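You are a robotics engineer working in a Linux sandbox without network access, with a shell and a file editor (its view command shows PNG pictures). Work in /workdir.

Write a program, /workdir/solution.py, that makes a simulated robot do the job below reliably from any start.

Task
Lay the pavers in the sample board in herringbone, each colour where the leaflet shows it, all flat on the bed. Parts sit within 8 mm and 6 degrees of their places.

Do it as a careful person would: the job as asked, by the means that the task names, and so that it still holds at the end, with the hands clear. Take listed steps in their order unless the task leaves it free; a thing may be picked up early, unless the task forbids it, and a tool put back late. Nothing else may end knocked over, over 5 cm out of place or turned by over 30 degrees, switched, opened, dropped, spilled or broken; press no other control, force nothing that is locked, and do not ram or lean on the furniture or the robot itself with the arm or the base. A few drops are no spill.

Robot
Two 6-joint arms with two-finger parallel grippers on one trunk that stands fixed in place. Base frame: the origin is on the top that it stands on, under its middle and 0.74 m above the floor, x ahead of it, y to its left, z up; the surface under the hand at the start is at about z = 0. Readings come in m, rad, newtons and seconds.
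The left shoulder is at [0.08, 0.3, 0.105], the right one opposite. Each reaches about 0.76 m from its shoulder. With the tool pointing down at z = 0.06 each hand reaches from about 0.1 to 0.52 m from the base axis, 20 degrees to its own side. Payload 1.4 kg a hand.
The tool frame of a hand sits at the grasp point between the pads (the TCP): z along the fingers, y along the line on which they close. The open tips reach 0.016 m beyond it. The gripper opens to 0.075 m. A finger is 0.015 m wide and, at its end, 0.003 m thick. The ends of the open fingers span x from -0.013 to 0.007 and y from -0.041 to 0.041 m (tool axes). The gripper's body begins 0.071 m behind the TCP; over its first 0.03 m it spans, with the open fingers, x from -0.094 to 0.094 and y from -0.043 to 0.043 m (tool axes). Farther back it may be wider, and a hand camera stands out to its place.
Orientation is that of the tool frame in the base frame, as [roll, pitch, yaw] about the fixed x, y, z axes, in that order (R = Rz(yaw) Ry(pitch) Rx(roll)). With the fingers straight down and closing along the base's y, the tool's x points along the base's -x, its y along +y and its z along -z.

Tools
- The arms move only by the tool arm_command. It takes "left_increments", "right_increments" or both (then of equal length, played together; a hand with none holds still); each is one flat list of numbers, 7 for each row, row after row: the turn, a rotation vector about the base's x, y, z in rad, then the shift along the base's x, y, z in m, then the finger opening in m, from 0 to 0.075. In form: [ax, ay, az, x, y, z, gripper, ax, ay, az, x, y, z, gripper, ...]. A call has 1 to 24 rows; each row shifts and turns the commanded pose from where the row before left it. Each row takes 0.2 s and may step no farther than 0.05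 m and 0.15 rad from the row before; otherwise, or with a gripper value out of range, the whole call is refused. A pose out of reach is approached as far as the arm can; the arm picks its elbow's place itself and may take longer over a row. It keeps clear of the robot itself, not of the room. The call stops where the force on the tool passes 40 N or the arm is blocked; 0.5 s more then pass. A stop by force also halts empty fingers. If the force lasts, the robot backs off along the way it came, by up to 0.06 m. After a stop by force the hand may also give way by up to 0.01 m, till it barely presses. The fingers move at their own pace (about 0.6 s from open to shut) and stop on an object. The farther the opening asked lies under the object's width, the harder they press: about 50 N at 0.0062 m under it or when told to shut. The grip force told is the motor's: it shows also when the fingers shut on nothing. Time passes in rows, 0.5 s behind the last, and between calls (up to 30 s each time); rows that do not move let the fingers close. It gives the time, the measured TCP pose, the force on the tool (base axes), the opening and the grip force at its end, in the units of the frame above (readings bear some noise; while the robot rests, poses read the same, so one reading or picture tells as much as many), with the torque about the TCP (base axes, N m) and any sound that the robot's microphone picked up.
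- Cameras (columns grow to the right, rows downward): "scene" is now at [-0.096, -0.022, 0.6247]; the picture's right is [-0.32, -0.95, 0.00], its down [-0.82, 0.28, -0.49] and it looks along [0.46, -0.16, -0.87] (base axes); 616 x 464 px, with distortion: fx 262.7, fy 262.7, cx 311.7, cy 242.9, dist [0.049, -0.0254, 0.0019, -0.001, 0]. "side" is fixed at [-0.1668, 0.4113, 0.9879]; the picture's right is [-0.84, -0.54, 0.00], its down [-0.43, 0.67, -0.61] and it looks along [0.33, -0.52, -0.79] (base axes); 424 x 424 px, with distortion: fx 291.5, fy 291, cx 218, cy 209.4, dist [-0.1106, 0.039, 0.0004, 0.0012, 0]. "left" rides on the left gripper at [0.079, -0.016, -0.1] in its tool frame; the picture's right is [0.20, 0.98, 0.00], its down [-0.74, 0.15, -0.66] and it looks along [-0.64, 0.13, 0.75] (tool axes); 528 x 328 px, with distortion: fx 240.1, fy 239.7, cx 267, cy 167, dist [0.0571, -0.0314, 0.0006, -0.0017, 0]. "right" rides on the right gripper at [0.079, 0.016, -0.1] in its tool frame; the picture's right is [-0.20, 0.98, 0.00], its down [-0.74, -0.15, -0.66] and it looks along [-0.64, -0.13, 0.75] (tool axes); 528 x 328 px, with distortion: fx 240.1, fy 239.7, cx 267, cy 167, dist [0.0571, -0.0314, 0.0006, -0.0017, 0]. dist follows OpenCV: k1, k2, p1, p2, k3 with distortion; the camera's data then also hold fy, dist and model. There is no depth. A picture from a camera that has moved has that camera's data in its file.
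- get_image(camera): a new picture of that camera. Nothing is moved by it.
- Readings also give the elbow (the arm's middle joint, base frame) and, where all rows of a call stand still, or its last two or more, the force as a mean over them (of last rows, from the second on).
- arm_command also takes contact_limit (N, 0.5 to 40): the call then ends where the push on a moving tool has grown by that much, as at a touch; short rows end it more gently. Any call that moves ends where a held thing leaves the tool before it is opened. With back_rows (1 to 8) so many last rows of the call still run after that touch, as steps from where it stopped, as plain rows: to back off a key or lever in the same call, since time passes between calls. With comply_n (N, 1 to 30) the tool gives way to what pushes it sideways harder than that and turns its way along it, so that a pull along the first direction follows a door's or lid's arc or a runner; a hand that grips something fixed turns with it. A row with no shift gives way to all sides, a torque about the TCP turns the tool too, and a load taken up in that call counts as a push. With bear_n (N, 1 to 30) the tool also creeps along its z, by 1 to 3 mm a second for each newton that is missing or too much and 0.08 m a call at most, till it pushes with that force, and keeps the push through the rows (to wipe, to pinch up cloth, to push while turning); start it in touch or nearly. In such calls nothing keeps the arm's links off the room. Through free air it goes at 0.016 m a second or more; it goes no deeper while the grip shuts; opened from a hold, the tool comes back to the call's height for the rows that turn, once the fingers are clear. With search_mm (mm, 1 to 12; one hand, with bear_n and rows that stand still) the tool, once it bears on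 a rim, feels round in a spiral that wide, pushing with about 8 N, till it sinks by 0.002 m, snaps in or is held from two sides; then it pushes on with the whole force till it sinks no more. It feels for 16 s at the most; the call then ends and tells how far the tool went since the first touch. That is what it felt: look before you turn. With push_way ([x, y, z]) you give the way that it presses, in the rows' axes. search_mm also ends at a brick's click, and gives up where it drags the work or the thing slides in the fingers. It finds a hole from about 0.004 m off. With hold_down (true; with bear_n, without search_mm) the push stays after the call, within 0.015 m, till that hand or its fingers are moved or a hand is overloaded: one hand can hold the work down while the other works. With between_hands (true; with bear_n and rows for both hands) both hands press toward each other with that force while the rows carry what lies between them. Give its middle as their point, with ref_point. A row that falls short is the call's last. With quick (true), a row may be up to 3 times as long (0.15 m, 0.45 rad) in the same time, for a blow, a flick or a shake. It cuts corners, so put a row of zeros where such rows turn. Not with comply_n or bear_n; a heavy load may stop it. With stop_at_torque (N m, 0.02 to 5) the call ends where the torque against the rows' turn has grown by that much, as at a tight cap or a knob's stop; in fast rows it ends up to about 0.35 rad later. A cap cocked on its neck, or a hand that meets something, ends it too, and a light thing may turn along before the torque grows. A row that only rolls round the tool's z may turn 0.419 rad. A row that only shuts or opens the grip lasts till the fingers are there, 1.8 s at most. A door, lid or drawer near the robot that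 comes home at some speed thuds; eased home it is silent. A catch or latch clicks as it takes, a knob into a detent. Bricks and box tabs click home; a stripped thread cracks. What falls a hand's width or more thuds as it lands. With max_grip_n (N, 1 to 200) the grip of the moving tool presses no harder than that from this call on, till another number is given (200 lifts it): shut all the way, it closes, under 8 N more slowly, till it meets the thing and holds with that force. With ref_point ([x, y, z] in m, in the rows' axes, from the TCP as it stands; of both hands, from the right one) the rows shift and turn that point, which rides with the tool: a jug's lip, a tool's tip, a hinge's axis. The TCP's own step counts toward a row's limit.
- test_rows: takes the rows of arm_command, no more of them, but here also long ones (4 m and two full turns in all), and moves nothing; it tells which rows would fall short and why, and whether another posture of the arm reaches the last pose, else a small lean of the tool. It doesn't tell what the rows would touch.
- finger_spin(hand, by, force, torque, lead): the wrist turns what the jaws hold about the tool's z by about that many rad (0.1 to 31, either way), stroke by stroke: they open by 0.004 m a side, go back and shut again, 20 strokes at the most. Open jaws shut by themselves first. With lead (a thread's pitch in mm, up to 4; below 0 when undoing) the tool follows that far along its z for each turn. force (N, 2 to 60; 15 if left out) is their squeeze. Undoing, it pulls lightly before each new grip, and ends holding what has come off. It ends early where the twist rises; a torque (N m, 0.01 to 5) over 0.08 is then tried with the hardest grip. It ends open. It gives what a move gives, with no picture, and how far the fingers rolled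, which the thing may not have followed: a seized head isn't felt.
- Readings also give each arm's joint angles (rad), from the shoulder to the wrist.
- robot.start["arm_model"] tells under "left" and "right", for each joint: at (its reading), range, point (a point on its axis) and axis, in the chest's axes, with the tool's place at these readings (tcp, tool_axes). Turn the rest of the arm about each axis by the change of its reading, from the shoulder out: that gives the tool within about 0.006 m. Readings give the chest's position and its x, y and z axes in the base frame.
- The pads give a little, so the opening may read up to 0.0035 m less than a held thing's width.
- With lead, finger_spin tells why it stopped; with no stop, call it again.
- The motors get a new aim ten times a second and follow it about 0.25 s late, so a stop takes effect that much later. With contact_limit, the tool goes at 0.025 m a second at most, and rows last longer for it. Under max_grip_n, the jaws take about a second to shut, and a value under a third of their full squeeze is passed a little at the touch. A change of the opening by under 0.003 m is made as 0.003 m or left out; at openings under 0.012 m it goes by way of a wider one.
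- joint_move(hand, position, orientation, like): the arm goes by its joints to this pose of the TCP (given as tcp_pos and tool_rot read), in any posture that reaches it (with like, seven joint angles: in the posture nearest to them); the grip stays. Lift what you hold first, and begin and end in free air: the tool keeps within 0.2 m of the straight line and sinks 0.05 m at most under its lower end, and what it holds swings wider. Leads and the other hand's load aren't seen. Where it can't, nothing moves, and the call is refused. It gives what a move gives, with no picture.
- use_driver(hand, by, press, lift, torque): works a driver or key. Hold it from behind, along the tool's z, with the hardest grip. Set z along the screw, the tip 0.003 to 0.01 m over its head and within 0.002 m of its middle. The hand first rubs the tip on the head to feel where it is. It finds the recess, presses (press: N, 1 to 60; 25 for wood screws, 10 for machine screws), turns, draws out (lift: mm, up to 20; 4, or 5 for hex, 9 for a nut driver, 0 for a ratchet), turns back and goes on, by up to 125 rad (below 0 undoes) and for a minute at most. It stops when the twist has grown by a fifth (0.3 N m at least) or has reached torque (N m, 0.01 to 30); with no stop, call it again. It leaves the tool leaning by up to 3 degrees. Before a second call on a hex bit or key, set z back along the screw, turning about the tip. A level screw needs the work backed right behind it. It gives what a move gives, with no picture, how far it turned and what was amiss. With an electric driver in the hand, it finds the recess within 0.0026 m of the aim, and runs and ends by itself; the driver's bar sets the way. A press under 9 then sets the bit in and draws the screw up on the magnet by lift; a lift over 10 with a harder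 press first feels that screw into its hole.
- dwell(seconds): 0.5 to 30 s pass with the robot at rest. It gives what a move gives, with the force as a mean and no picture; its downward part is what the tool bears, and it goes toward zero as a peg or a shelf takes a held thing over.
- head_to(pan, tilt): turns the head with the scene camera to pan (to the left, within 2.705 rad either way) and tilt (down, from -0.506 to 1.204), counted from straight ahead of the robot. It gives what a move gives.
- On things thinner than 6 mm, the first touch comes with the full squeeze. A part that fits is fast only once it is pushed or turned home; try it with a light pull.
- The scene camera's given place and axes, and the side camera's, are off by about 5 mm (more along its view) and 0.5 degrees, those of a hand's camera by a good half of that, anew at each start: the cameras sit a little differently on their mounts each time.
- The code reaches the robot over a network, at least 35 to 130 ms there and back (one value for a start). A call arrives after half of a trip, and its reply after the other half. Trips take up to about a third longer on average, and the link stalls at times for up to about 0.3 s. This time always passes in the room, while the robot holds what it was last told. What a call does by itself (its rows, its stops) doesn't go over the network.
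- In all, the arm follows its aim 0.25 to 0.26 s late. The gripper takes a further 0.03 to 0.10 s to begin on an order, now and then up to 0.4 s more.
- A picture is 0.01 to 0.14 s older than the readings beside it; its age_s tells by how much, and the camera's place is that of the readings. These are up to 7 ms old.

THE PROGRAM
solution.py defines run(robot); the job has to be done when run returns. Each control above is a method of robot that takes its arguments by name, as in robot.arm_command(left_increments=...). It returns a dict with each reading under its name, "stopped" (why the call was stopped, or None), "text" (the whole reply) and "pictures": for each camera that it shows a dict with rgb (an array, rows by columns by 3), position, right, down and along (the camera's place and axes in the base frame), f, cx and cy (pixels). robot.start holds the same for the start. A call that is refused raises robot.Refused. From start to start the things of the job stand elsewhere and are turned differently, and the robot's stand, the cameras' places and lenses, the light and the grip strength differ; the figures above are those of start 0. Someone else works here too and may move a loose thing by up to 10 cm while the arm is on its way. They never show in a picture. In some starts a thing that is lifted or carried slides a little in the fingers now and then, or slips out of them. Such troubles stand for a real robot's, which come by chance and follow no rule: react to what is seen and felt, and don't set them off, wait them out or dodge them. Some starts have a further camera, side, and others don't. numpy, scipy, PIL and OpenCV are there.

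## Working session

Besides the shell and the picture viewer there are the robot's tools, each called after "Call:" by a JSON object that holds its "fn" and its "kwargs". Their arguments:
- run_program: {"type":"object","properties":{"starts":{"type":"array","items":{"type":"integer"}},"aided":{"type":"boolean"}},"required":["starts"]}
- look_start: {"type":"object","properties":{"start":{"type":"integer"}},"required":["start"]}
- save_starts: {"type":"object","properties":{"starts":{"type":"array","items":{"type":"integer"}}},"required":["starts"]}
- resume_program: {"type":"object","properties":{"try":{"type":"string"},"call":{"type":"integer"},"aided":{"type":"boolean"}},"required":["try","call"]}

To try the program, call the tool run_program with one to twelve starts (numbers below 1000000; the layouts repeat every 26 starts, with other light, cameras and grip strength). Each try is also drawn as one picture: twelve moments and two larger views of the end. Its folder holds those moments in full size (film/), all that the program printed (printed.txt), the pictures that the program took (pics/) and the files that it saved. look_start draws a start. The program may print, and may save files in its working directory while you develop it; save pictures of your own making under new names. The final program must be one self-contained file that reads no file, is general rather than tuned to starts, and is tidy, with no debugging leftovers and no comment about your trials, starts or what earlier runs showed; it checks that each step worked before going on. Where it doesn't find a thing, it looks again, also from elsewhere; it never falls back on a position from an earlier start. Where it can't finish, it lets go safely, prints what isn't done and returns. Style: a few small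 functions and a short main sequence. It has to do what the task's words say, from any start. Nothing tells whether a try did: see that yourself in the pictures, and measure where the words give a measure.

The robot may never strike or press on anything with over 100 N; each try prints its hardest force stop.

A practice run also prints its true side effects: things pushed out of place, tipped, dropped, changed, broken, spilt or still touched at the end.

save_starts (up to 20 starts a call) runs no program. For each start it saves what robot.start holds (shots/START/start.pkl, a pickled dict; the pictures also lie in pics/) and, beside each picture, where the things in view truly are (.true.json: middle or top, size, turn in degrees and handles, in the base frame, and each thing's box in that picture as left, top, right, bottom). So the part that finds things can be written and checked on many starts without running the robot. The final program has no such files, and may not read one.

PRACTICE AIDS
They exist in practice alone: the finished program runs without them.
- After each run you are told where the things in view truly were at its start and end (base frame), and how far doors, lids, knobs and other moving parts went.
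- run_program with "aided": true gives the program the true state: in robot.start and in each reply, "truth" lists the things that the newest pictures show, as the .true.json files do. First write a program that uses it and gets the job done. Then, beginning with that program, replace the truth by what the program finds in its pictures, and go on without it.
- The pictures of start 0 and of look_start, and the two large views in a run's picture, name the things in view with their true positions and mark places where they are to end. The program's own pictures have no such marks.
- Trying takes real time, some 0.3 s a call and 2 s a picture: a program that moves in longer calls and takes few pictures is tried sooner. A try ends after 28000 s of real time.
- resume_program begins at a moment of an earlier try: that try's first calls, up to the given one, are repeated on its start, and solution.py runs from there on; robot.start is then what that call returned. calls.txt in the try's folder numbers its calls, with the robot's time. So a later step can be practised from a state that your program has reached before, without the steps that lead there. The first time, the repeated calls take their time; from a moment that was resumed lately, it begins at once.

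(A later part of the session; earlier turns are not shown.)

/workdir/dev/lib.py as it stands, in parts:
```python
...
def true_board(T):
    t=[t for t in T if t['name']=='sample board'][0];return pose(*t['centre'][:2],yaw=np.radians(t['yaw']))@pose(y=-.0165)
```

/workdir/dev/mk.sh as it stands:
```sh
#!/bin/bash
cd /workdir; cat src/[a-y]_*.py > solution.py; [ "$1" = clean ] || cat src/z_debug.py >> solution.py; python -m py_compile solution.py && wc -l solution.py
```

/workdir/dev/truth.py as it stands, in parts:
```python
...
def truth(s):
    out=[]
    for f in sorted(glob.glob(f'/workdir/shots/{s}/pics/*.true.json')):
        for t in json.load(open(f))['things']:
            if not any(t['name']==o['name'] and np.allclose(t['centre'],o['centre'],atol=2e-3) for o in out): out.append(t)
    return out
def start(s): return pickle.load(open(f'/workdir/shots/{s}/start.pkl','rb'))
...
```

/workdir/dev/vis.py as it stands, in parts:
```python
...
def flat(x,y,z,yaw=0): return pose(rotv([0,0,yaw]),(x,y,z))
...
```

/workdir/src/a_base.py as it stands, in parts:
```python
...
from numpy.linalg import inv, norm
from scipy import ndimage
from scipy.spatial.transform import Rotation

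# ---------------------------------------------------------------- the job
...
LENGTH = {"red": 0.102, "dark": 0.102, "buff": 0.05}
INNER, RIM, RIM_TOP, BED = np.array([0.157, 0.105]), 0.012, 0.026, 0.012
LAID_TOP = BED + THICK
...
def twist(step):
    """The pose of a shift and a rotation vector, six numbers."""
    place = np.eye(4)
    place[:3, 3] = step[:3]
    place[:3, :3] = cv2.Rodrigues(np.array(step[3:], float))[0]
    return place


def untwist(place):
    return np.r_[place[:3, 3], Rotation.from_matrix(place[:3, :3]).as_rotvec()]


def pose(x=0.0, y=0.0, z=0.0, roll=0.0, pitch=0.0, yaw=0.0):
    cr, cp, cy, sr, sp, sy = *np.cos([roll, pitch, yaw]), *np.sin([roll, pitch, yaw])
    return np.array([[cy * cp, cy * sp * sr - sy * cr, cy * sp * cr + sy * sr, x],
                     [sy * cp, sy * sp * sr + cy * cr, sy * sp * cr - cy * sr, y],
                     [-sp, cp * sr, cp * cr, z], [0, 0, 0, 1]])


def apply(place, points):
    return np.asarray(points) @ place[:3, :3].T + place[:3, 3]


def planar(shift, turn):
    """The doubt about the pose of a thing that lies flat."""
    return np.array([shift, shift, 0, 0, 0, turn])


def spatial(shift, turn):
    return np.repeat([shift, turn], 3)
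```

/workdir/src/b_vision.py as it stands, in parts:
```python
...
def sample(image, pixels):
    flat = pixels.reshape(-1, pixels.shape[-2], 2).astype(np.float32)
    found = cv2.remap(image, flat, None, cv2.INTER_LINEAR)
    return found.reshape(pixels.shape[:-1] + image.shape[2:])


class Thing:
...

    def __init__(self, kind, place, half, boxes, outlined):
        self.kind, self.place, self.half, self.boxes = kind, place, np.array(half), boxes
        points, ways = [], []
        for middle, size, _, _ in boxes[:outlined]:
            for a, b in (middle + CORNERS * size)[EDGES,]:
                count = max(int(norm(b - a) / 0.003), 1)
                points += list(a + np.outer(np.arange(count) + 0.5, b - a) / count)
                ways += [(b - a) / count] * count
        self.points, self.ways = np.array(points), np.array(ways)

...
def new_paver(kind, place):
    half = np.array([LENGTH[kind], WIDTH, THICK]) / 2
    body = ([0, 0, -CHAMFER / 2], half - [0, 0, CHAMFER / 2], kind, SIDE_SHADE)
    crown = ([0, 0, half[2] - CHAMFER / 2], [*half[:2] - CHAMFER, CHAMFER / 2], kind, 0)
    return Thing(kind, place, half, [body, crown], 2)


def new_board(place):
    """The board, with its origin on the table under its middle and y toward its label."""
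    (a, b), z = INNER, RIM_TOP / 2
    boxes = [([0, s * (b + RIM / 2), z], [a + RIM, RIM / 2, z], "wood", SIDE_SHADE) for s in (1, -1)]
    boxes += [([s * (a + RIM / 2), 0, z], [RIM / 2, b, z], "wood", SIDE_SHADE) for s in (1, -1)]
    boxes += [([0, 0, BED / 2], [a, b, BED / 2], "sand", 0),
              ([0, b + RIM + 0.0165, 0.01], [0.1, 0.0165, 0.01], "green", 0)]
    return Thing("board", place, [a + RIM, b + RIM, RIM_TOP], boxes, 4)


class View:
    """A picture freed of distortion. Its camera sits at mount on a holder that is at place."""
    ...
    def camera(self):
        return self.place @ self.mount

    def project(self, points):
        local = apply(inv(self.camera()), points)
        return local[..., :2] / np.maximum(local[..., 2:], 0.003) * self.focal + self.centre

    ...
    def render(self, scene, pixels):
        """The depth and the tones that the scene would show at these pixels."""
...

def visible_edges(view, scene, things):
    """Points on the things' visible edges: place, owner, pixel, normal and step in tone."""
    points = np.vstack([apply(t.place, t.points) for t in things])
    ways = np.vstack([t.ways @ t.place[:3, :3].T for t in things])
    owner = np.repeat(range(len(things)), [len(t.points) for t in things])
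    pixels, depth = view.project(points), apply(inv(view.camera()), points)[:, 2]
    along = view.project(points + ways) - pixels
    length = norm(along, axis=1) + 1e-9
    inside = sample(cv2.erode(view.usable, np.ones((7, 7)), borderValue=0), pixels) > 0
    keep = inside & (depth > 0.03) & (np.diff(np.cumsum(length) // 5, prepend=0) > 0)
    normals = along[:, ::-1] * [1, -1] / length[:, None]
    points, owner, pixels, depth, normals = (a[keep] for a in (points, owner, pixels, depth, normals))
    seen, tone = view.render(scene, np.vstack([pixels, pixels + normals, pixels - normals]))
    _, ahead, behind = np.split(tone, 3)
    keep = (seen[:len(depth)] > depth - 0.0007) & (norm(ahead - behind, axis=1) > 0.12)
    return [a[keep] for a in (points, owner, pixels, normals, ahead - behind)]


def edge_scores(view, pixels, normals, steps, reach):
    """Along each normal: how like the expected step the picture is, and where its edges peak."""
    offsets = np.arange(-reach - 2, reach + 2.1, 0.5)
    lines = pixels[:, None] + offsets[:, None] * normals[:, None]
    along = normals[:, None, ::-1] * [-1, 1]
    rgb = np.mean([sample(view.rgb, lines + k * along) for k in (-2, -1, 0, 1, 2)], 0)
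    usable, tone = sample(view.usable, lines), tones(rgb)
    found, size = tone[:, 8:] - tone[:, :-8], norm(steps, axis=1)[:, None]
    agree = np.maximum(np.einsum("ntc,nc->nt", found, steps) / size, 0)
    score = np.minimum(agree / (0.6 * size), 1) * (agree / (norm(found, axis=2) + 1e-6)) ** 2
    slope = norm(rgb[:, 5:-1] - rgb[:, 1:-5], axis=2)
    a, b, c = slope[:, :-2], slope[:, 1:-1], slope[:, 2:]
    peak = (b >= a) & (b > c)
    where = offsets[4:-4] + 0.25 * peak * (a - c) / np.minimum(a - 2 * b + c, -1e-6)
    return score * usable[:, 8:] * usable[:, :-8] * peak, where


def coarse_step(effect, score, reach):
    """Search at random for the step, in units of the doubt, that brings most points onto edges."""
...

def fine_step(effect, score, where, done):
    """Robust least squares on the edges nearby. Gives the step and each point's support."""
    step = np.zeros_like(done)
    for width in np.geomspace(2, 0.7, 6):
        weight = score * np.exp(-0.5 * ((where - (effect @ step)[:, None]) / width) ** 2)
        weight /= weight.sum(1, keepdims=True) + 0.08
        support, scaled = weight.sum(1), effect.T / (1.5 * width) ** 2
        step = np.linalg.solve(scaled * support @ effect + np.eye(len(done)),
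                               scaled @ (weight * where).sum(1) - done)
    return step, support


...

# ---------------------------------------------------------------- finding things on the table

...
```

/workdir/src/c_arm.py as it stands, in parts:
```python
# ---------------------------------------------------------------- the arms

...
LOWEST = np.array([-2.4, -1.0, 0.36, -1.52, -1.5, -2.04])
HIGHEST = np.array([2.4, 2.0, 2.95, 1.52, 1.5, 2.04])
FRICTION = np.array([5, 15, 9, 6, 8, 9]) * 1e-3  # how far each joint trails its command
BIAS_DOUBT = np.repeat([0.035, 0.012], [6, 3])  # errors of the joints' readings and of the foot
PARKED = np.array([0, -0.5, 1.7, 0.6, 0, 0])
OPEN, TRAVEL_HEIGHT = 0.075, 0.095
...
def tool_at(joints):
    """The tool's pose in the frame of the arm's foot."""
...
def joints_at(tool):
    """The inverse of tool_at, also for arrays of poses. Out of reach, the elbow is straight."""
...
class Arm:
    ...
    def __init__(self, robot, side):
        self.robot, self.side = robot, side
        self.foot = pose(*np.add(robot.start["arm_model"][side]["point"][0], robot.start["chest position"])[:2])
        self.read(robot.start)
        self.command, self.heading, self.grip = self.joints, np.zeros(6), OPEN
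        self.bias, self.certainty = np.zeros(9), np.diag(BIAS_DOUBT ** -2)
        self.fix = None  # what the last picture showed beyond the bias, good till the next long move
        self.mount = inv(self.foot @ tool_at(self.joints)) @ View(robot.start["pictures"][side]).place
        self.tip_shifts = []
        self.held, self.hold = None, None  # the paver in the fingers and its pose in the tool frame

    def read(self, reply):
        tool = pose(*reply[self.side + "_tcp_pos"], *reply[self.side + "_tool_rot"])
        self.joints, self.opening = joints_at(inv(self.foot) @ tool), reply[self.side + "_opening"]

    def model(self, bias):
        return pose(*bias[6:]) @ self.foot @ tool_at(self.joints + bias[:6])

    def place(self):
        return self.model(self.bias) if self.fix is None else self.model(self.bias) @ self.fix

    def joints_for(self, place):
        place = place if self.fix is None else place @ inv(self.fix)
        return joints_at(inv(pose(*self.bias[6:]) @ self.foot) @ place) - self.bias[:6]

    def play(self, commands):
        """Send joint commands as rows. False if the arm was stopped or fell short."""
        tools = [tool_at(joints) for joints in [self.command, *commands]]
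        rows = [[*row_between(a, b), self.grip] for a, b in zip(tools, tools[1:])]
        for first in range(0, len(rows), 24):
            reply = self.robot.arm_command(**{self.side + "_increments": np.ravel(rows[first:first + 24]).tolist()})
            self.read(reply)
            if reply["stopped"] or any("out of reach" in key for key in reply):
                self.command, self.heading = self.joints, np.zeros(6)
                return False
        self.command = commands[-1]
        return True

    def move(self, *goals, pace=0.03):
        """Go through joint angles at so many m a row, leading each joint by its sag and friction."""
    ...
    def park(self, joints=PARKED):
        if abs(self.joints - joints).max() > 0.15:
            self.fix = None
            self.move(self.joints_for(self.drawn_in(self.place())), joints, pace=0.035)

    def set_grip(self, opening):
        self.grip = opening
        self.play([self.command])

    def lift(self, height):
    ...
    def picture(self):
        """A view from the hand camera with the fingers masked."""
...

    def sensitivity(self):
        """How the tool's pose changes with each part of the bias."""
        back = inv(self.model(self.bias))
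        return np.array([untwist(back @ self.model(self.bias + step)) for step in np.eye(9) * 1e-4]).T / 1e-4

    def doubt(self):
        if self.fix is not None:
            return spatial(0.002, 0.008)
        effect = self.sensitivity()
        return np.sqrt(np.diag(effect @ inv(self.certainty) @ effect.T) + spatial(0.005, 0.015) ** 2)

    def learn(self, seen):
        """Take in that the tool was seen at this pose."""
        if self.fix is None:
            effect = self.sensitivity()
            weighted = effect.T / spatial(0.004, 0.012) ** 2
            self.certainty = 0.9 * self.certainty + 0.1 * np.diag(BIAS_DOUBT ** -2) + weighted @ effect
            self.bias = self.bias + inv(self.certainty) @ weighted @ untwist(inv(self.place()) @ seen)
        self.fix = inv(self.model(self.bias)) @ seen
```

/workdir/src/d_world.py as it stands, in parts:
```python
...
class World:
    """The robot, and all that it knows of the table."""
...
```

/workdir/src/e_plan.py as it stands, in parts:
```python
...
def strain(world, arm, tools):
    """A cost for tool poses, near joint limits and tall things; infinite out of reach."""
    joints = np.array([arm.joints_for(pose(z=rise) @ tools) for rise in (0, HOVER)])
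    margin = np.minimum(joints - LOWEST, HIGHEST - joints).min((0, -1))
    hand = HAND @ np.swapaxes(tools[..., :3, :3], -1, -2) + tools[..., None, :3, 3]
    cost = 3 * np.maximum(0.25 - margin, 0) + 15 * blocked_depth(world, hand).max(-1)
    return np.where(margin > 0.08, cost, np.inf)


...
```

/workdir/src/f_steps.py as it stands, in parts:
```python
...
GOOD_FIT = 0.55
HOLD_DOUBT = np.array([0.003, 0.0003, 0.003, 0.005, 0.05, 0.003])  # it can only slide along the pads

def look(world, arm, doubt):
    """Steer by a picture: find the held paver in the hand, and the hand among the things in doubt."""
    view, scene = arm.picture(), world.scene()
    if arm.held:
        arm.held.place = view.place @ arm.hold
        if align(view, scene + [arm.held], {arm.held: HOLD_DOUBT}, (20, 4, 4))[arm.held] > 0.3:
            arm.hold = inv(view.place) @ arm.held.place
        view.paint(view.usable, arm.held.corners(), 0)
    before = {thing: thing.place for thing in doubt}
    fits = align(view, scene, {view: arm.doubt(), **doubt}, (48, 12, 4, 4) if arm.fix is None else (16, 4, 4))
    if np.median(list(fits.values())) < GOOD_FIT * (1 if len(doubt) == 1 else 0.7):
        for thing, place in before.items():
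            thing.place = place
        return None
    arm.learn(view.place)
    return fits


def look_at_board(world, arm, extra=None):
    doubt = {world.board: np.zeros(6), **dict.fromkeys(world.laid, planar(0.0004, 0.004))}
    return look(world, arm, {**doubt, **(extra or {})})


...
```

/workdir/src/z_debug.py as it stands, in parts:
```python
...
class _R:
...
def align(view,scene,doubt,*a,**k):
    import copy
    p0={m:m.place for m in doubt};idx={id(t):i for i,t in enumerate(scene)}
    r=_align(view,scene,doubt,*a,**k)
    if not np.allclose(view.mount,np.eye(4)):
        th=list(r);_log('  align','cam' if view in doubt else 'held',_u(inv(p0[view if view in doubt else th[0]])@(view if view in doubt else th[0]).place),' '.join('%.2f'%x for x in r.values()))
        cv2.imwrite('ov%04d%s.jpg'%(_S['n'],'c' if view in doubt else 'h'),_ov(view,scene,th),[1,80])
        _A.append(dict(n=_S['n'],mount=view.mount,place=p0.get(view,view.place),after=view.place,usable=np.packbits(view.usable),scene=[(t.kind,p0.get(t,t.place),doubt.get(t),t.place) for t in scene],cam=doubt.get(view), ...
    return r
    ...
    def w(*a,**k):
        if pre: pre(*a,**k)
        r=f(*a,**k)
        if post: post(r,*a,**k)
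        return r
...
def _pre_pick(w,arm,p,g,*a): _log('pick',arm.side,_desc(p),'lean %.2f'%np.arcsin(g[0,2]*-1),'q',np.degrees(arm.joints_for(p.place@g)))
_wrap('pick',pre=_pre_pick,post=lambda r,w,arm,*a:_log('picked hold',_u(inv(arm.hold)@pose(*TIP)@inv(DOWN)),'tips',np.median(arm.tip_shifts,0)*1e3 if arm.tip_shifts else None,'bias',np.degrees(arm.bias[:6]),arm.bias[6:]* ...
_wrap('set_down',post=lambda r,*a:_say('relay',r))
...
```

```bash
cd /workdir && python - <<'EOF'
import re
def sub(f,a,b,n=1):
    s=open(f).read();assert s.count(a)>=1,(f,a);open(f,'w').write(s.replace(a,b) if n==0 else s.replace(a,b,n))
f='src/a_base.py'
sub(f,'np.array([0.157, 0.105]), 0.012, 0.026, 0.012','np.array([0.156, 0.104]), 0.013, 0.026, 0.012')
sub(f,'from scipy import ndimage\n','from scipy import ndimage\nfrom scipy.linalg import block_diag\n')
sub(f,'''    """The doubt about the pose of a thing that lies flat."""
    return np.array([shift, shift, 0, 0, 0, turn])''','''    """The doubt (the root of a covariance) about the pose of a thing that lies flat."""
    return np.diag([shift, shift, 0, 0, 0, turn])''')
sub(f,'return np.repeat([shift, turn], 3)','return np.diag(np.repeat([shift, turn], 3))')
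f='src/b_vision.py'
sub(f,'''    def __init__(self, kind, place, half, boxes, outlined):''','''    def __init__(self, kind, place, half, boxes):''')
sub(f,'in boxes[:outlined]:','in boxes:')
sub(f,'[body, crown], 2)','[body, crown])')
sub(f,'''([0, b + RIM + 0.0165, 0.01], [0.1, 0.0165, 0.01], "green", 0)]''','''([0, b + RIM + 0.0163, 0.0113], [0.11, 0.0163, 0.0113], "green", 0)]''')
sub(f,'RIM_TOP], boxes, 4)','RIM_TOP], boxes)')
s=open(f).read()
a=s.index('def visible_edges');b=s.index('def edge_scores')
s=s[:a]+'''def visible_edges(view, scene, things):
    """Points on the things' visible edges: place, owner, pixel, normal, step in tone and trust.
    Shadows shift creases, so these are trusted less than outlines."""
    points = np.vstack([apply(t.place, t.points) for t in things])
    ways = np.vstack([t.ways @ t.place[:3, :3].T for t in things])
    owner = np.repeat(range(len(things)), [len(t.points) for t in things])
    pixels, depth = view.project(points), apply(inv(view.camera()), points)[:, 2]
    along = view.project(points + ways) - pixels
    length = norm(along, axis=1) + 1e-9
    inside = sample(cv2.erode(view.usable, np.ones((7, 7)), borderValue=0), pixels) > 0
    keep = inside & (depth > 0.03) & (np.diff(np.cumsum(length) // 5, prepend=0) > 0)
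    normals = along[:, ::-1] * [1, -1] / length[:, None]
    points, owner, pixels, depth, normals = (a[keep] for a in (points, owner, pixels, depth, normals))
    seen, tone = view.render(scene, np.vstack([pixels, pixels + normals, pixels - normals]))
    beyond, steps = seen.reshape(3, -1) - depth, np.subtract(*np.split(tone, 3)[1:])
    sharp = np.array([t.kind != "board" for t in things])[owner]  # the rim's shading is too soft
    keep = (beyond[0] > -0.0007) & (norm(steps[:, 1:], axis=1) + sharp * abs(steps[:, 0]) > 0.12)
    trust = np.where(beyond.max(0) > 0.025 * depth, 1, 0.3)
    return [a[keep] for a in (points, owner, pixels, normals, steps, trust)]


'''+s[b:]
a=s.index('def fine_step');b=s.index('# ---------------------------------------------------------------- finding things')
s=s[:a]+'''def fine_step(effect, score, where, trust, done):
    """Robust least squares on the edges nearby. Gives the step, its covariance and each point's support."""
    step = np.zeros_like(done)
    for width in np.geomspace(2, 0.7, 6):
        weight = score * np.exp(-0.5 * ((where - (effect @ step)[:, None]) / width) ** 2)
        weight /= weight.sum(1, keepdims=True) + 0.08
        support, scaled = weight.sum(1), effect.T * trust / (1.5 * width) ** 2
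        covariance = inv(scaled * support @ effect + np.eye(len(done)))
        step = covariance @ (scaled @ (weight * where).sum(1) - done)
    return step, covariance, support


def align(view, scene, doubt, reaches=(40, 12, 4, 4)):
    """Move the things in doubt, and the view if it is there too, till their edges meet the picture's,
    and narrow their doubts. Gives for each thing the share of its edges that the picture bears out."""
    things = [mover for mover in doubt if mover is not view]
    first, spread = [mover.place for mover in doubt], block_diag(*doubt.values())
    done = np.zeros(len(spread))
    for reach in reaches:
        points, owner, pixels, normals, steps, trust = visible_edges(view, scene, things)
        if len(points) < 10:
            return dict.fromkeys(things, 0)
        pull = np.stack([((view.project(points + 1e-4 * axis) - pixels) * normals).sum(1) / 1e-4
                         for axis in np.eye(3)], 1)
        effect = []
        for mover in doubt:
            local = pull @ mover.place[:3, :3]
            sign = -1 if mover is view else (owner == things.index(mover))[:, None]
            effect.append(sign * np.c_[local, np.cross(apply(inv(mover.place), points), local)])
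        effect = np.hstack(effect) @ spread
        score, where = edge_scores(view, pixels, normals, steps, reach)
        if reach > 5:
            step = coarse_step(effect, score, reach)
        else:
            step, covariance, support = fine_step(effect, score, where, trust, done)
        done += step
        for mover, place, change in zip(doubt, first, (spread @ done).reshape(-1, 6)):
            mover.place = place @ twist(change)
    for k, mover in enumerate(doubt):
        doubt[mover] = doubt[mover] @ np.linalg.cholesky(covariance[6 * k:6 * k + 6, 6 * k:6 * k + 6])
    return {t: support[owner == k].sum() / max((owner == k).sum(), 10) for k, t in enumerate(things)}


'''+s[b:]
open(f,'w').write(s)
f='src/c_arm.py'
sub(f,'''BIAS_DOUBT = np.repeat([0.035, 0.012], [6, 3])  # errors of the joints' readings and of the foot
''','''# The errors of the readings: offsets of the joints, a shift of the foot, and a rest in the tool
# frame that wanders as the arm moves.
BIAS_DOUBT = np.repeat([0.035, 0.012, 0.004, 0.018], [6, 3, 3, 3])
''')
s=open(f).read()
a=s.index('        self.read(robot.start)');b=s.index('    def play(')
s=s[:a]+'''        self.read(robot.start)
        self.command, self.heading, self.grip = self.joints, np.zeros(6), OPEN
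        self.bias, self.covariance = np.zeros(len(BIAS_DOUBT)), np.diag(BIAS_DOUBT ** 2)
        self.mount = inv(self.place()) @ View(robot.start["pictures"][side]).place
        self.tip_shifts = []
        self.held, self.hold = None, None  # the paver in the fingers and its pose in the tool frame

    def read(self, reply):
        tool = pose(*reply[self.side + "_tcp_pos"], *reply[self.side + "_tool_rot"])
        self.joints, self.opening = joints_at(inv(self.foot) @ tool), reply[self.side + "_opening"]

    def place(self, change=0):
        """The tool's true pose, as far as it is known."""
        bias = self.bias + change
        return pose(*bias[6:9]) @ self.foot @ tool_at(self.joints + bias[:6]) @ twist(bias[9:])

    def joints_for(self, place):
        return joints_at(inv(pose(*self.bias[6:9]) @ self.foot) @ place @ inv(twist(self.bias[9:]))) - self.bias[:6]

'''+s[b:]
s=s.replace('''            self.read(reply)
            if reply["stopped"]''','''            before = self.joints
            self.read(reply)
            self.forget(0.08 + 1.5 * norm(self.joints - before))
            if reply["stopped"]''')
s=s.replace('''        self.fix = None
        way =''','''        way =''').replace('''            self.fix = None
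            self.move(self.joints_for(self.drawn''','''            self.move(self.joints_for(self.drawn''')
s=s.replace('''        self.grip = opening
        self.play([self.command])''','''        self.grip = opening
        self.play([self.command])
        self.forget(0.3)''')
a=s.index('    def sensitivity');b=s.index('# ------',a) if '# ------' in s[a:] else len(s)
s=s[:a]+'''    def doubt(self):
        """The doubt about the tool's pose, and the covariance of the bias with that pose."""
        back = inv(self.place())
        effect = np.array([untwist(back @ self.place(step)) for step in np.eye(len(self.bias)) * 1e-4]).T / 1e-4
        return np.linalg.cholesky(effect @ self.covariance @ effect.T), self.covariance @ effect.T

    def learn(self, seen, doubt):
        """A Kalman filter's step: the tool was seen at this pose, and this doubt is left."""
        before, link = self.doubt()
        gain = link @ inv(before @ before.T)
        self.covariance -= gain @ (before @ before.T - doubt @ doubt.T) @ gain.T
        self.bias += gain @ untwist(inv(self.place()) @ seen)
        self.bias[9:] += untwist(inv(self.place()) @ seen)

    def forget(self, share):
        """Let the bias wander by this share of its doubt; its lasting parts do so far less."""
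        share = min(share, 1) * np.repeat([0.1, 1], [9, 6])
        keep = np.sqrt(1 - share ** 2)
        self.bias *= keep
        self.covariance = self.covariance * np.outer(keep, keep) + np.diag((share * BIAS_DOUBT) ** 2)


'''+s[b:]
open(f,'w').write(s)
f='src/f_steps.py'
sub(f,'HOLD_DOUBT = np.array([','HOLD_DOUBT = np.diag([')
sub(f,'''    fits = align(view, scene, {view: arm.doubt(), **doubt}, (48, 12, 4, 4) if arm.fix is None else (16, 4, 4))
    if np.median(list(fits.values())) < GOOD_FIT * (1 if len(doubt) == 1 else 0.7):''','''    doubt = {view: arm.doubt()[0], **doubt}
    fits = align(view, scene, doubt, (48, 12, 4, 4) if abs(doubt[view]).max() > 0.01 else (12, 4, 4))
    if max(fits.values()) < GOOD_FIT:''')
sub(f,'arm.learn(view.place)','arm.learn(view.place, doubt[view])')
sub(f,'world.board: np.zeros(6)','world.board: planar(0, 0)')
f='src/e_plan.py'
sub(f,'''    margin = np.minimum(joints - LOWEST, HIGHEST - joints).min((0, -1))''','''    margin = np.minimum(joints - LOWEST - STRAIGHT, HIGHEST - joints).min((0, -1))''')
sub(f,'''HAND = ''','''STRAIGHT = np.array([0, 0, 0.3, 0, 0, 0])  # a nearly straight elbow has no reach in reserve
HAND = ''')
f='src/z_debug.py'
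sub(f,"p0={m:m.place for m in doubt};","p0={m:m.place for m in doubt};d0=dict(doubt);")
sub(f,"doubt.get(t),t.place) for t in scene],cam=doubt.get(view)","d0.get(t),t.place) for t in scene],cam=d0.get(view)")
sub(f,"' '.join('%.2f'%x for x in r.values()))","' '.join('%.2f'%x for x in r.values()),'sd',norm(doubt[view if view in doubt else th[0]],axis=1)*[1e3,1e3,1e3,57,57,57])")
sub(f,"arm.bias[6:]*1e3","arm.bias[6:9]*1e3")
EOF
cat > dev/u3.py <<'EOF'
exec(open('dev/lib.py').read())
class R: pass
ref={v.name:v.camera() for v in pickle.load(open('/tmp/views3.pkl','rb'))}
for s in(11,9,23):
    L=pickle.load(open(f'runs/006_start{s}/log.pkl','rb'));r=R();r.start=L[0][2];w=World(r);w.board=new_board(true_board(truth(s)));arm=w.arms[1]
    for i,(n,kw,o) in enumerate(L[1:],1):
        if n=='arm_command': b=arm.joints;arm.read(o);arm.forget(.08+1.5*norm(arm.joints-b))
        if n=='get_image' and i<80:
            r.get_image=lambda camera:o;p0=arm.place();t0=time.time();f=look_at_board(w,arm);e=untwist(inv(p0)@arm.place())
            k=f'{s}:{i}';d=''
            if k in ref: d=untwist(inv(w.board.place@ref[k]@inv(arm.picture().mount))@arm.place())*[1e3,1e3,1e3,57,57,57]
            print(k,f and '%.2f'%f[w.board],e[:3]*1e3,np.degrees(e[3:]),'sd',norm(arm.doubt()[0],axis=1)[:3]*1e3,d)
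    print(np.degrees(arm.bias[:6]),arm.bias[6:9]*1e3)
EOF
python dev/u3.py
```

```text
11:4 0.87 [ -5.0   3.6  -1.6] [  2.7  -2.4   2.5] sd [  0.6   0.6   0.4] [  0.3  -0.3  -0.1  -0.1  -0.0   0.0]
11:8 0.86 [  1.3   1.1  -1.7] [ -0.2  -0.5   0.3] sd [  1.4   0.9   1.1] [ -0.2  -0.1  -0.2  -0.0   0.1  -0.0]
11:12 0.89 [  2.1  -0.9   0.5] [  0.2  -0.5   0.3] sd [  0.5   0.9   0.2] 
11:16 0.79 [ -1.2   0.4  -0.0] [ -0.7  -0.2   0.2] sd [  0.6   0.7   0.4] [ -0.2  -0.6   0.5  -0.2  -0.0  -0.0]
11:20 0.88 [ -0.5  -0.3  -0.0] [ -0.3  -0.3   0.2] sd [  0.5   1.0   0.2] 
11:24 0.86 [ -5.6   0.1  -0.7] [  0.2  -0.3   0.2] sd [  1.6   0.8   0.3] 
11:28 0.80 [  0.7   5.2   7.1] [  2.4  -1.9   0.0] sd [  0.5   0.5   0.9] [  2.9   3.6   6.1   2.2  -1.4   0.0]
11:32 0.91 [  0.2   1.0  -0.5] [ -0.5   0.2  -0.1] sd [  0.9   0.9   1.4] 
11:36 0.80 [  1.1   2.3  -0.3] [  0.5  -0.3   0.2] sd [  0.6   1.0   0.4] [  0.8  -1.9   0.5  -0.7  -0.4  -0.1]
11:40 0.87 [ -0.5   0.4  -1.6] [ -0.0   0.0  -0.0] sd [  1.2   0.8   0.3] [  0.6  -0.3   0.2  -0.1  -0.2  -0.1]
11:44 0.91 [  3.5   1.0  -1.9] [ -0.3   0.4   0.0] sd [  0.5   0.8   0.3] 
11:48 0.89 [ -3.0  -2.4  -0.9] [ -0.4  -0.1  -0.3] sd [  1.2   0.5   1.0] 
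11:52 0.77 [ -0.1  -1.0   3.9] [ -0.4  -1.5   0.1] sd [  0.3   0.4   1.2] 
11:56 0.82 [  1.9   1.6  -0.5] [  1.3  -0.1  -0.1] sd [  0.7   0.3   1.2] 
11:60 0.89 [ -2.0   2.3  -7.9] [  1.2   1.0  -0.7] sd [  3.8   1.7   1.5] 
11:65 0.82 [ -3.4  -1.2   0.2] [ -0.5   0.9  -0.2] sd [  2.5   1.3   1.6] 
11:71 0.92 [  0.6   1.1   2.1] [  0.2   0.3   0.5] sd [  0.6   0.8   0.2] [ -0.1   0.1   0.0   0.0   0.0   0.0]
11:73 0.92 [  0.1   0.2  -0.3] [  0.1  -0.0   0.0] sd [  0.5   0.6   0.1] 
11:75 0.92 [ -0.1   0.0  -0.1] [ -0.0  -0.0   0.0] sd [  0.4   0.5   0.1] 
11:77 0.92 [  0.1  -0.0   0.1] [  0.0   0.0   0.0] sd [  0.4   0.5   0.1] 
11:79 0.91 [  0.5  -0.3   0.4] [  0.1   0.1   0.0] sd [  0.5   0.6   0.2] 
[ -0.3  -1.3  -0.4  -2.1   0.5  -2.0] [-12.1  -2.1  -4.9]
9:4 0.87 [-16.6  11.3  -0.9] [  3.1  -4.6   0.1] sd [  0.7   0.7   0.7] [  0.1  -0.0   0.0  -0.0   0.0   0.0]
9:8 0.88 [  0.6   1.4  -2.5] [ -0.3  -0.4   0.3] sd [  0.3   0.7   1.3] [ -1.4  -0.3   0.1  -0.0   0.3   0.0]
9:12 0.85 [  2.8  -1.0   1.0] [  0.7  -0.7   0.2] sd [  0.5   0.8   0.2] [  0.2  -0.0   0.0   0.0  -0.0  -0.0]
9:16 0.80 [ -2.1  -0.7  -3.4] [ -0.8  -0.5   0.3] sd [  0.7   0.6   0.4] [  0.1  -0.2   0.2  -0.1  -0.1   0.0]
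9:20 0.90 [  0.7   1.2   1.3] [ -0.2  -0.3   0.1] sd [  0.4   0.9   0.1] 
9:24 0.85 [  7.9   4.0   0.9] [ -0.3  -0.0  -0.0] sd [  0.8   0.9   0.2] 
9:28 0.75 [  2.7  -1.2  -0.4] [  0.1  -0.3   0.2] sd [  0.4   0.2   0.5] [ -0.5  -0.2  -1.2  -0.3   0.3   0.1]
9:32 0.91 [  1.3  -5.4  -1.1] [  0.0  -0.5  -0.1] sd [  0.9   1.0   1.5] 
9:36 0.80 [ -0.9   1.0   2.8] [ -0.3  -0.2   0.1] sd [  0.6   0.8   0.4] [ -4.8   7.3  -2.4   2.7   2.2   0.6]
9:40 0.84 [ -0.3   0.6  -2.6] [ -0.3  -0.1  -0.1] sd [  1.3   1.0   0.4] [  1.2   0.2   0.2   0.0  -0.2  -0.1]
9:44 0.87 [  2.4   1.6   3.2] [  0.1   0.1  -0.2] sd [  0.4   0.8   0.3] [  0.0   0.1   0.1   0.1  -0.0  -0.0]
9:48 0.90 [ -1.4   0.3  -1.9] [ -0.8   0.0  -0.3] sd [  1.3   0.4   1.1] [  1.0  -0.8  -1.1  -0.3  -0.1  -0.1]
9:52 0.80 [ -0.3  -0.5  -1.4] [ -0.2  -0.1   0.2] sd [  0.3   0.4   1.2] [ -0.1   0.0  -0.7  -0.1   0.4   0.1]
9:56 0.87 [  1.8   2.4   2.3] [  0.6  -0.4  -0.0] sd [  0.6   0.3   1.1] [ -0.5   1.3  -2.0  -0.2   0.4   0.1]
9:60 None [  0.0   0.0  -0.0] [ -0.0   0.0  -0.0] sd [  6.7   7.4   5.5] 
9:65 None [ -0.0   0.0   0.0] [  0.0  -0.0  -0.0] sd [  6.7   7.5   5.6] 
9:71 0.92 [  0.1   0.4   0.3] [  0.0  -0.4   0.1] sd [  0.6   0.7   0.2] [ -0.2   0.2   0.1   0.0   0.1   0.0]
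9:73 0.91 [ -0.1  -0.0  -0.0] [  0.0  -0.0   0.1] sd [  0.5   0.5   0.2] 
9:75 0.91 [  0.2   0.1   0.0] [  0.0   0.0   0.0] sd [  0.4   0.5   0.2] 
9:77 0.91 [  0.0   0.1   0.1] [ -0.0  -0.0   0.0] sd [  0.4   0.4   0.2] 
9:79 0.91 [  0.5  -0.9  -0.0] [  0.0   0.1  -0.0] sd [  0.5   0.5   0.2] 
[  0.3  -0.9  -1.5  -3.2   0.7  -0.7] [-21.7  -2.8  -6.8]
23:4 0.83 [ -2.8   7.6  -2.3] [  1.4  -2.6   4.0] sd [  0.8   0.6   0.6] [  0.2  -0.3  -0.2  -0.2  -0.0  -0.1]
23:8 0.89 [ -1.4   1.7  -2.2] [ -1.0  -0.1   0.8] sd [  0.4   0.8   1.0] [ -2.0  -0.5  -0.0  -0.0   0.5   0.0]
23:12 0.83 [  1.4  -0.5   0.9] [  0.5  -0.5   0.5] sd [  0.4   0.5   0.1] [  0.7   0.2  -0.2   0.2  -0.1   0.1]
23:16 0.84 [ -3.1   2.7  -0.7] [ -1.4  -0.1   0.3] sd [  0.6   0.7   0.4] [ -0.0  -0.2   0.1  -0.1   0.0  -0.0]
23:20 0.86 [  0.4   0.1   0.2] [ -0.1   0.2   0.3] sd [  0.5   0.9   0.2] 
23:24 0.86 [ -0.6   1.1   0.1] [ -0.3   0.0   0.1] sd [  4.7   1.8   1.1] 
23:28 0.70 [ -0.6  -0.1   0.1] [  0.0   0.2   0.2] sd [  0.5   0.5   0.6] [ -0.9  -1.2  -1.4  -0.6   0.5  -0.0]
23:32 0.91 [  0.5  -0.3   0.7] [ -0.8  -0.3  -0.1] sd [  0.8   1.0   1.3] 
23:36 0.74 [  0.3   1.0   1.3] [ -0.2  -0.1   0.2] sd [  0.6   0.6   0.5] [ -1.0   1.1  -0.8   0.4   0.5   0.1]
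23:40 0.81 [ -0.5  -0.2  -1.6] [ -0.5  -0.0  -0.0] sd [  1.1   1.0   0.4] [  0.6  -0.0   0.1  -0.1  -0.1  -0.0]
23:44 0.82 [  2.0   2.6   1.8] [  0.1   0.4   0.0] sd [  0.6   0.7   0.3] [  0.2  -0.2   0.1  -0.1  -0.0  -0.1]
23:48 0.83 [  0.7  -1.6  -1.9] [ -0.5   0.2  -0.1] sd [  1.4   0.4   1.1] [  3.5  -2.0  -3.6  -0.9  -0.2  -0.4]
23:52 0.75 [ -0.8   0.5  -0.5] [  0.5  -0.0   0.5] sd [  0.4   0.3   1.3] [  0.2   2.0  -0.1   0.7   0.2   0.2]
23:56 0.75 [  0.3  -1.3   0.5] [ -0.3   0.0  -0.1] sd [  0.6   0.5   1.3] [  0.3   0.5   1.3   0.4  -0.2   0.0]
23:60 0.84 [  7.9   3.3   1.8] [  0.5   0.6   0.0] sd [  3.9   5.2   2.3] 
23:65 0.81 [  2.1   2.9  -1.5] [ -0.0  -0.0  -0.3] sd [  2.6   1.6   2.2] 
23:71 0.92 [ -1.6  -1.6  -0.3] [ -0.1  -0.3   0.4] sd [  0.5   0.6   0.1] [ -0.2   0.1   0.0   0.0   0.1   0.0]
23:73 0.91 [ -0.1   0.2  -0.0] [ -0.0   0.0   0.1] sd [  0.4   0.5   0.1] 
23:75 0.91 [  0.2  -0.1  -0.1] [  0.0   0.0  -0.0] sd [  0.4   0.5   0.1] 
23:77 0.91 [ -0.1  -0.1   0.2] [  0.0  -0.0   0.0] sd [  0.4   0.4   0.1] 
23:79 0.90 [  0.4  -0.1  -0.1] [  0.0   0.1  -0.0] sd [  0.5   0.5   0.1] 
[ -0.4  -0.3  -1.0  -1.7   1.7  -3.7] [-13.9  -4.5  -2.0]
```

```bash
cd /workdir && sed -i 's/^BIAS_DOUBT = .*/BIAS_DOUBT = np.repeat([0.035, 0.012, 0.003, 0.012], [6, 3, 3, 3])/' src/c_arm.py && cat >> dev/u3.py <<'EOF'
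EOF
sed -i "s|            print(k,f and|            if k in('11:28','9:36','23:48','11:52'): ims.append(overlay(arm.picture(),[w.board],scale=1.5,mask=True));print(k,d)\n            if 0: print(k,f and|; s|^class R: pass|class R: pass\nims=[]|" dev/u3.py; echo "mont(ims,'/tmp/a.png',2,1)" >> dev/u3.py; python dev/u3.py
```

```text
11:28 [  0.1  -0.5  -0.3  -0.3  -0.0  -0.1]
11:52 
[ -0.6  -1.0  -0.4  -2.3   0.6  -1.8] [-13.4  -0.8  -2.8]
9:36 [ -4.8   7.4  -2.4   2.7   2.2   0.6]
[  0.2  -0.7  -1.4  -3.6   0.7  -0.7] [-23.0  -3.4  -5.6]
23:48 [  3.2  -1.8  -3.1  -0.8  -0.2  -0.4]
[ -0.3  -0.2  -1.1  -1.8   1.7  -3.7] [-14.3  -4.9  -1.4]
```

View /tmp/a.png

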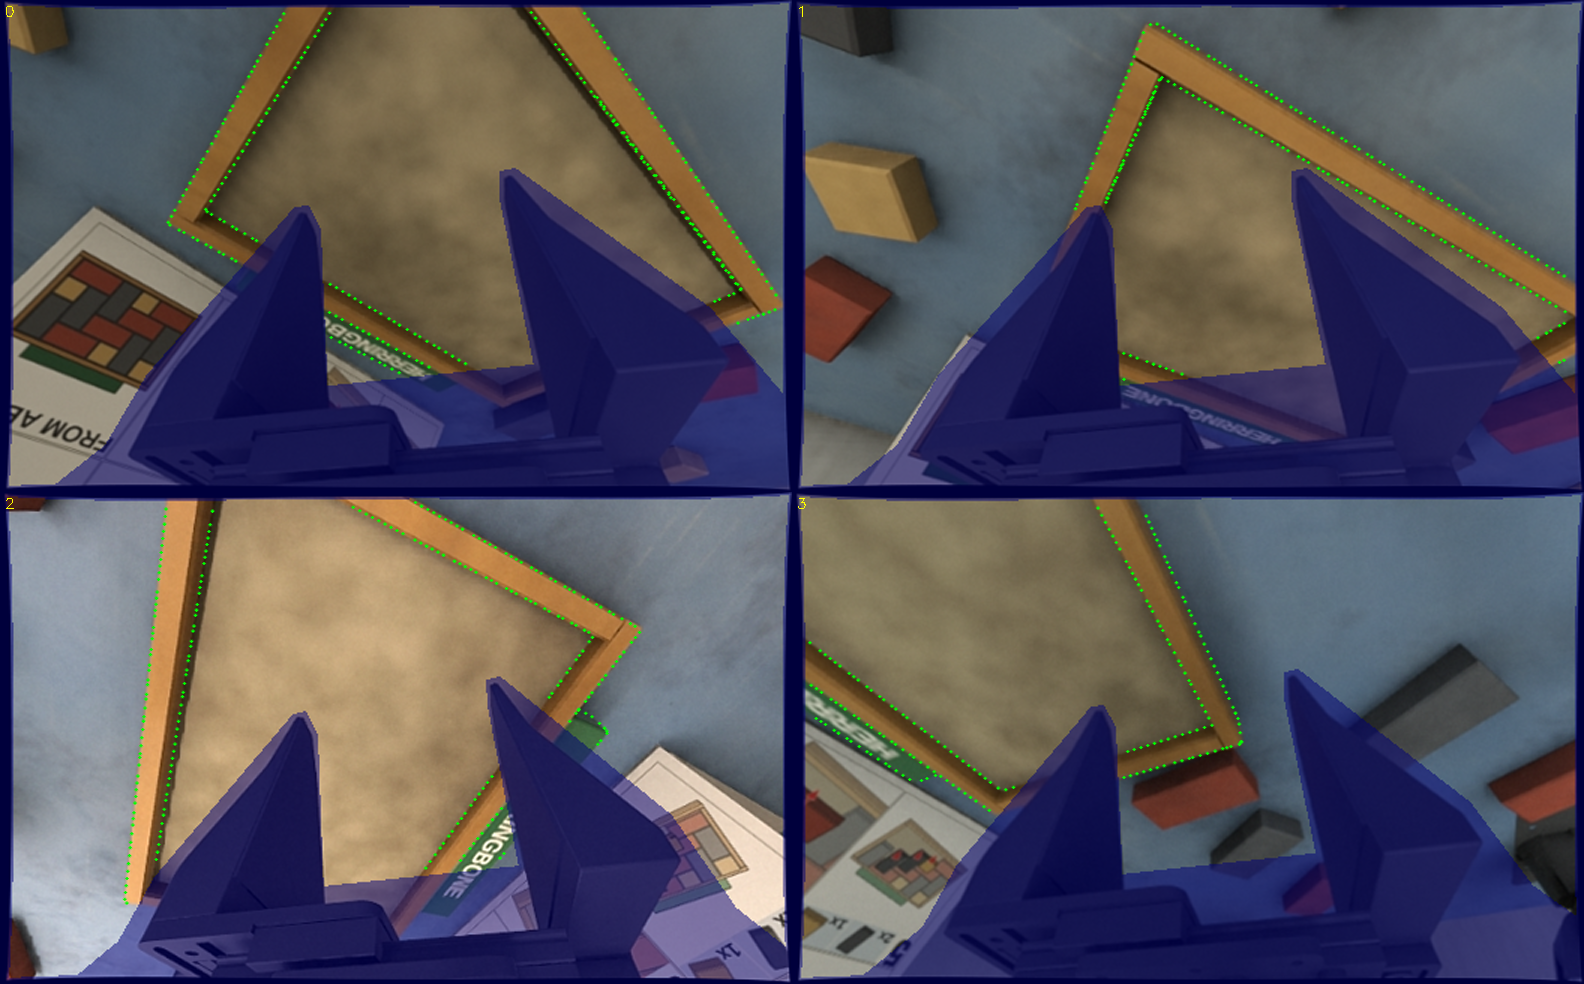

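```bash
cd /workdir && dev/mk.sh && cat > dev/score.py <<'EOF'
"""score.py <run folder> '<truly at the end text>' is awkward; instead read film truth if present"""
EOF
ls runs/008_start19/film | head -30; cat runs/008_start19/printed.txt | head -20 | cut -c1-300; ls runs/008_start19/pics | head -5
```

```text
983 solution.py
00_0s.png
01_11s.png
02_27s.png
03_34s.png
04_51s.png
05_66s.png
06_85s.png
07_100s.png
08_123s.png
09_138s.png
10_168s.png
11_184s.png
Not done: lost sight; 1 of 14 pavers are laid.
cpu 14; 22:survey 14 + 0; 51:insert False; 76:STOPPED stopped in row 6 (left hand): the force on the tool passed its limit at 40 N (the readings; 107:insert False; 119:insert False; 131:insert False; 143:lower: lost 0.0492; 143:insert None
000_left.json
000_left.png
000_right.json
000_right.png
000_scene.json
```

Call:
{"fn": "run_program", "kwargs": {"starts": [19]}}

```text
start 19: the program ran to its end; ended at 473 s after 333 calls; force stops 0; side effects: none; picture: runs/009_start19/film.png
truly, at the start (base frame, m): sample board middle [0.386, -0.017, 0.013], turned -89.0 degrees; clay paver middle [0.148, 0.17, 0.013], turned -174.0 degrees; clay paver middle [0.042, -0.12, 0.013], turned 121.0 degrees; clay paver middle [0.292, 0.531, 0.013], turned 179.0 degrees; clay paver middle [0.436, -0.242, 0.013], turned 11.0 degrees; clay paver middle [0.191, 0.38, 0.013], turned -1.0 degrees; clay paver middle [0.272, -0.31, 0.013], turned 29.0 degrees; clay paver middle [0.569, 0.496, 0.013], turned -15.0 degrees; clay paver middle [0.168, -0.431, 0.013], turned 71.0 degrees; clay paver middle [0.594, 0.277, 0.013], turned 14.0 degrees; clay paver middle [0.42, -0.348, 0.013], turned -16.0 degrees; half paver middle [0.181, -0.02, 0.013],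 turned -81.0 degrees; half paver middle [0.109, 0.03, 0.013], turned 1.0 degrees; half paver middle [0.309, 0.249, 0.013], turned 51.0 degrees; half paver middle [0.488, -0.48, 0.013], turned -152.0 degrees; leaflet middle [0.655, -0.09, 0.133], turned -91.0 degrees
truly, at the end (base frame, m): sample board middle [0.386, -0.017, 0.013], turned -89.0 degrees; clay paver middle [0.148, 0.17, 0.013], turned -174.0 degrees; clay paver middle [0.042, -0.12, 0.013], turned 121.0 degrees; clay paver middle [0.292, 0.531, 0.013], turned 179.0 degrees; clay paver middle [0.436, -0.242, 0.013], turned 11.0 degrees; clay paver middle [0.191, 0.38, 0.013], turned -1.0 degrees; clay paver middle [0.102, 0.055, 0.013], turned 135.0 degrees; clay paver middle [0.569, 0.496, 0.013], turned -15.0 degrees; clay paver middle [0.168, -0.431, 0.013], turned 71.0 degrees; clay paver middle [0.594, 0.277, 0.013], turned 14.0 degrees; clay paver middle [0.5, -0.341, 0.013], turned -15.0 degrees; half paver middle [0.181, -0.02, 0.013], turned -81.0 degrees; half paver middle [0.446, 0.114, 0.025], turned 91.0 degrees; half paver middle [0.309, 0.249, 0.013], turned 51.0 degrees; half paver middle [0.488, -0.48, 0.013], turned -152.0 degrees
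Not done: no dark paver could be brought to its place; 1 of 14 pavers are laid.
cpu 102; 22:survey 14 + 0; 53:insert False; 71:insert False; 97:pick failed; 119:survey 13 + 1; 137:relay True; 138:right hand out of reach, approached as far as the arm can row 3 (row 3: the arm would meet the robot's body; short by 0.01 m and 0.0 rad); 139:left hand out of reach, approached as far as the arm can row 22 (row 22: the arm would meet the other arm; short by 0.007 m and 0.017 rad; 140:pick failed; 143:right hand out of reach, approached as far as the arm can row 2 (row 2: the arm would meet the robot's body; short by 0.012 m and 0.0 rad); 154:right hand out of reach, approached as far as the arm can row 1 (row 1: the arm would meet the robot's body; short by 0.003 m and 0.017 ra; 163:survey 9 + 1; 165:right hand out of reach, approached as far as the arm can row 2 (row 2: the arm would meet the robot's body; short by 0.012 m and 0.0 rad); 166:pick failed; 168:right hand out of reach, approached as far as the arm can row 2 (row 2: the arm would meet the robot's body; short by 0.011 m and 0.0 rad); 179:right hand out of reach, approached as far as the arm can row 2 (row 2: the arm would meet the robot's body; short by 0.011 m and 0.0 rad); 188:survey 8 + 1; 189:right hand out of reach, approached as far as the arm can row 1 (row 1: the arm would meet the robot's body; short by 0.003 m and 0.017 ra; 190:pick failed; 192:right hand out of reach, approached as far as the arm can row 2 (row 2: the arm would meet the robot's body; short by 0.011 m and 0.0 rad); 203:right hand o
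```

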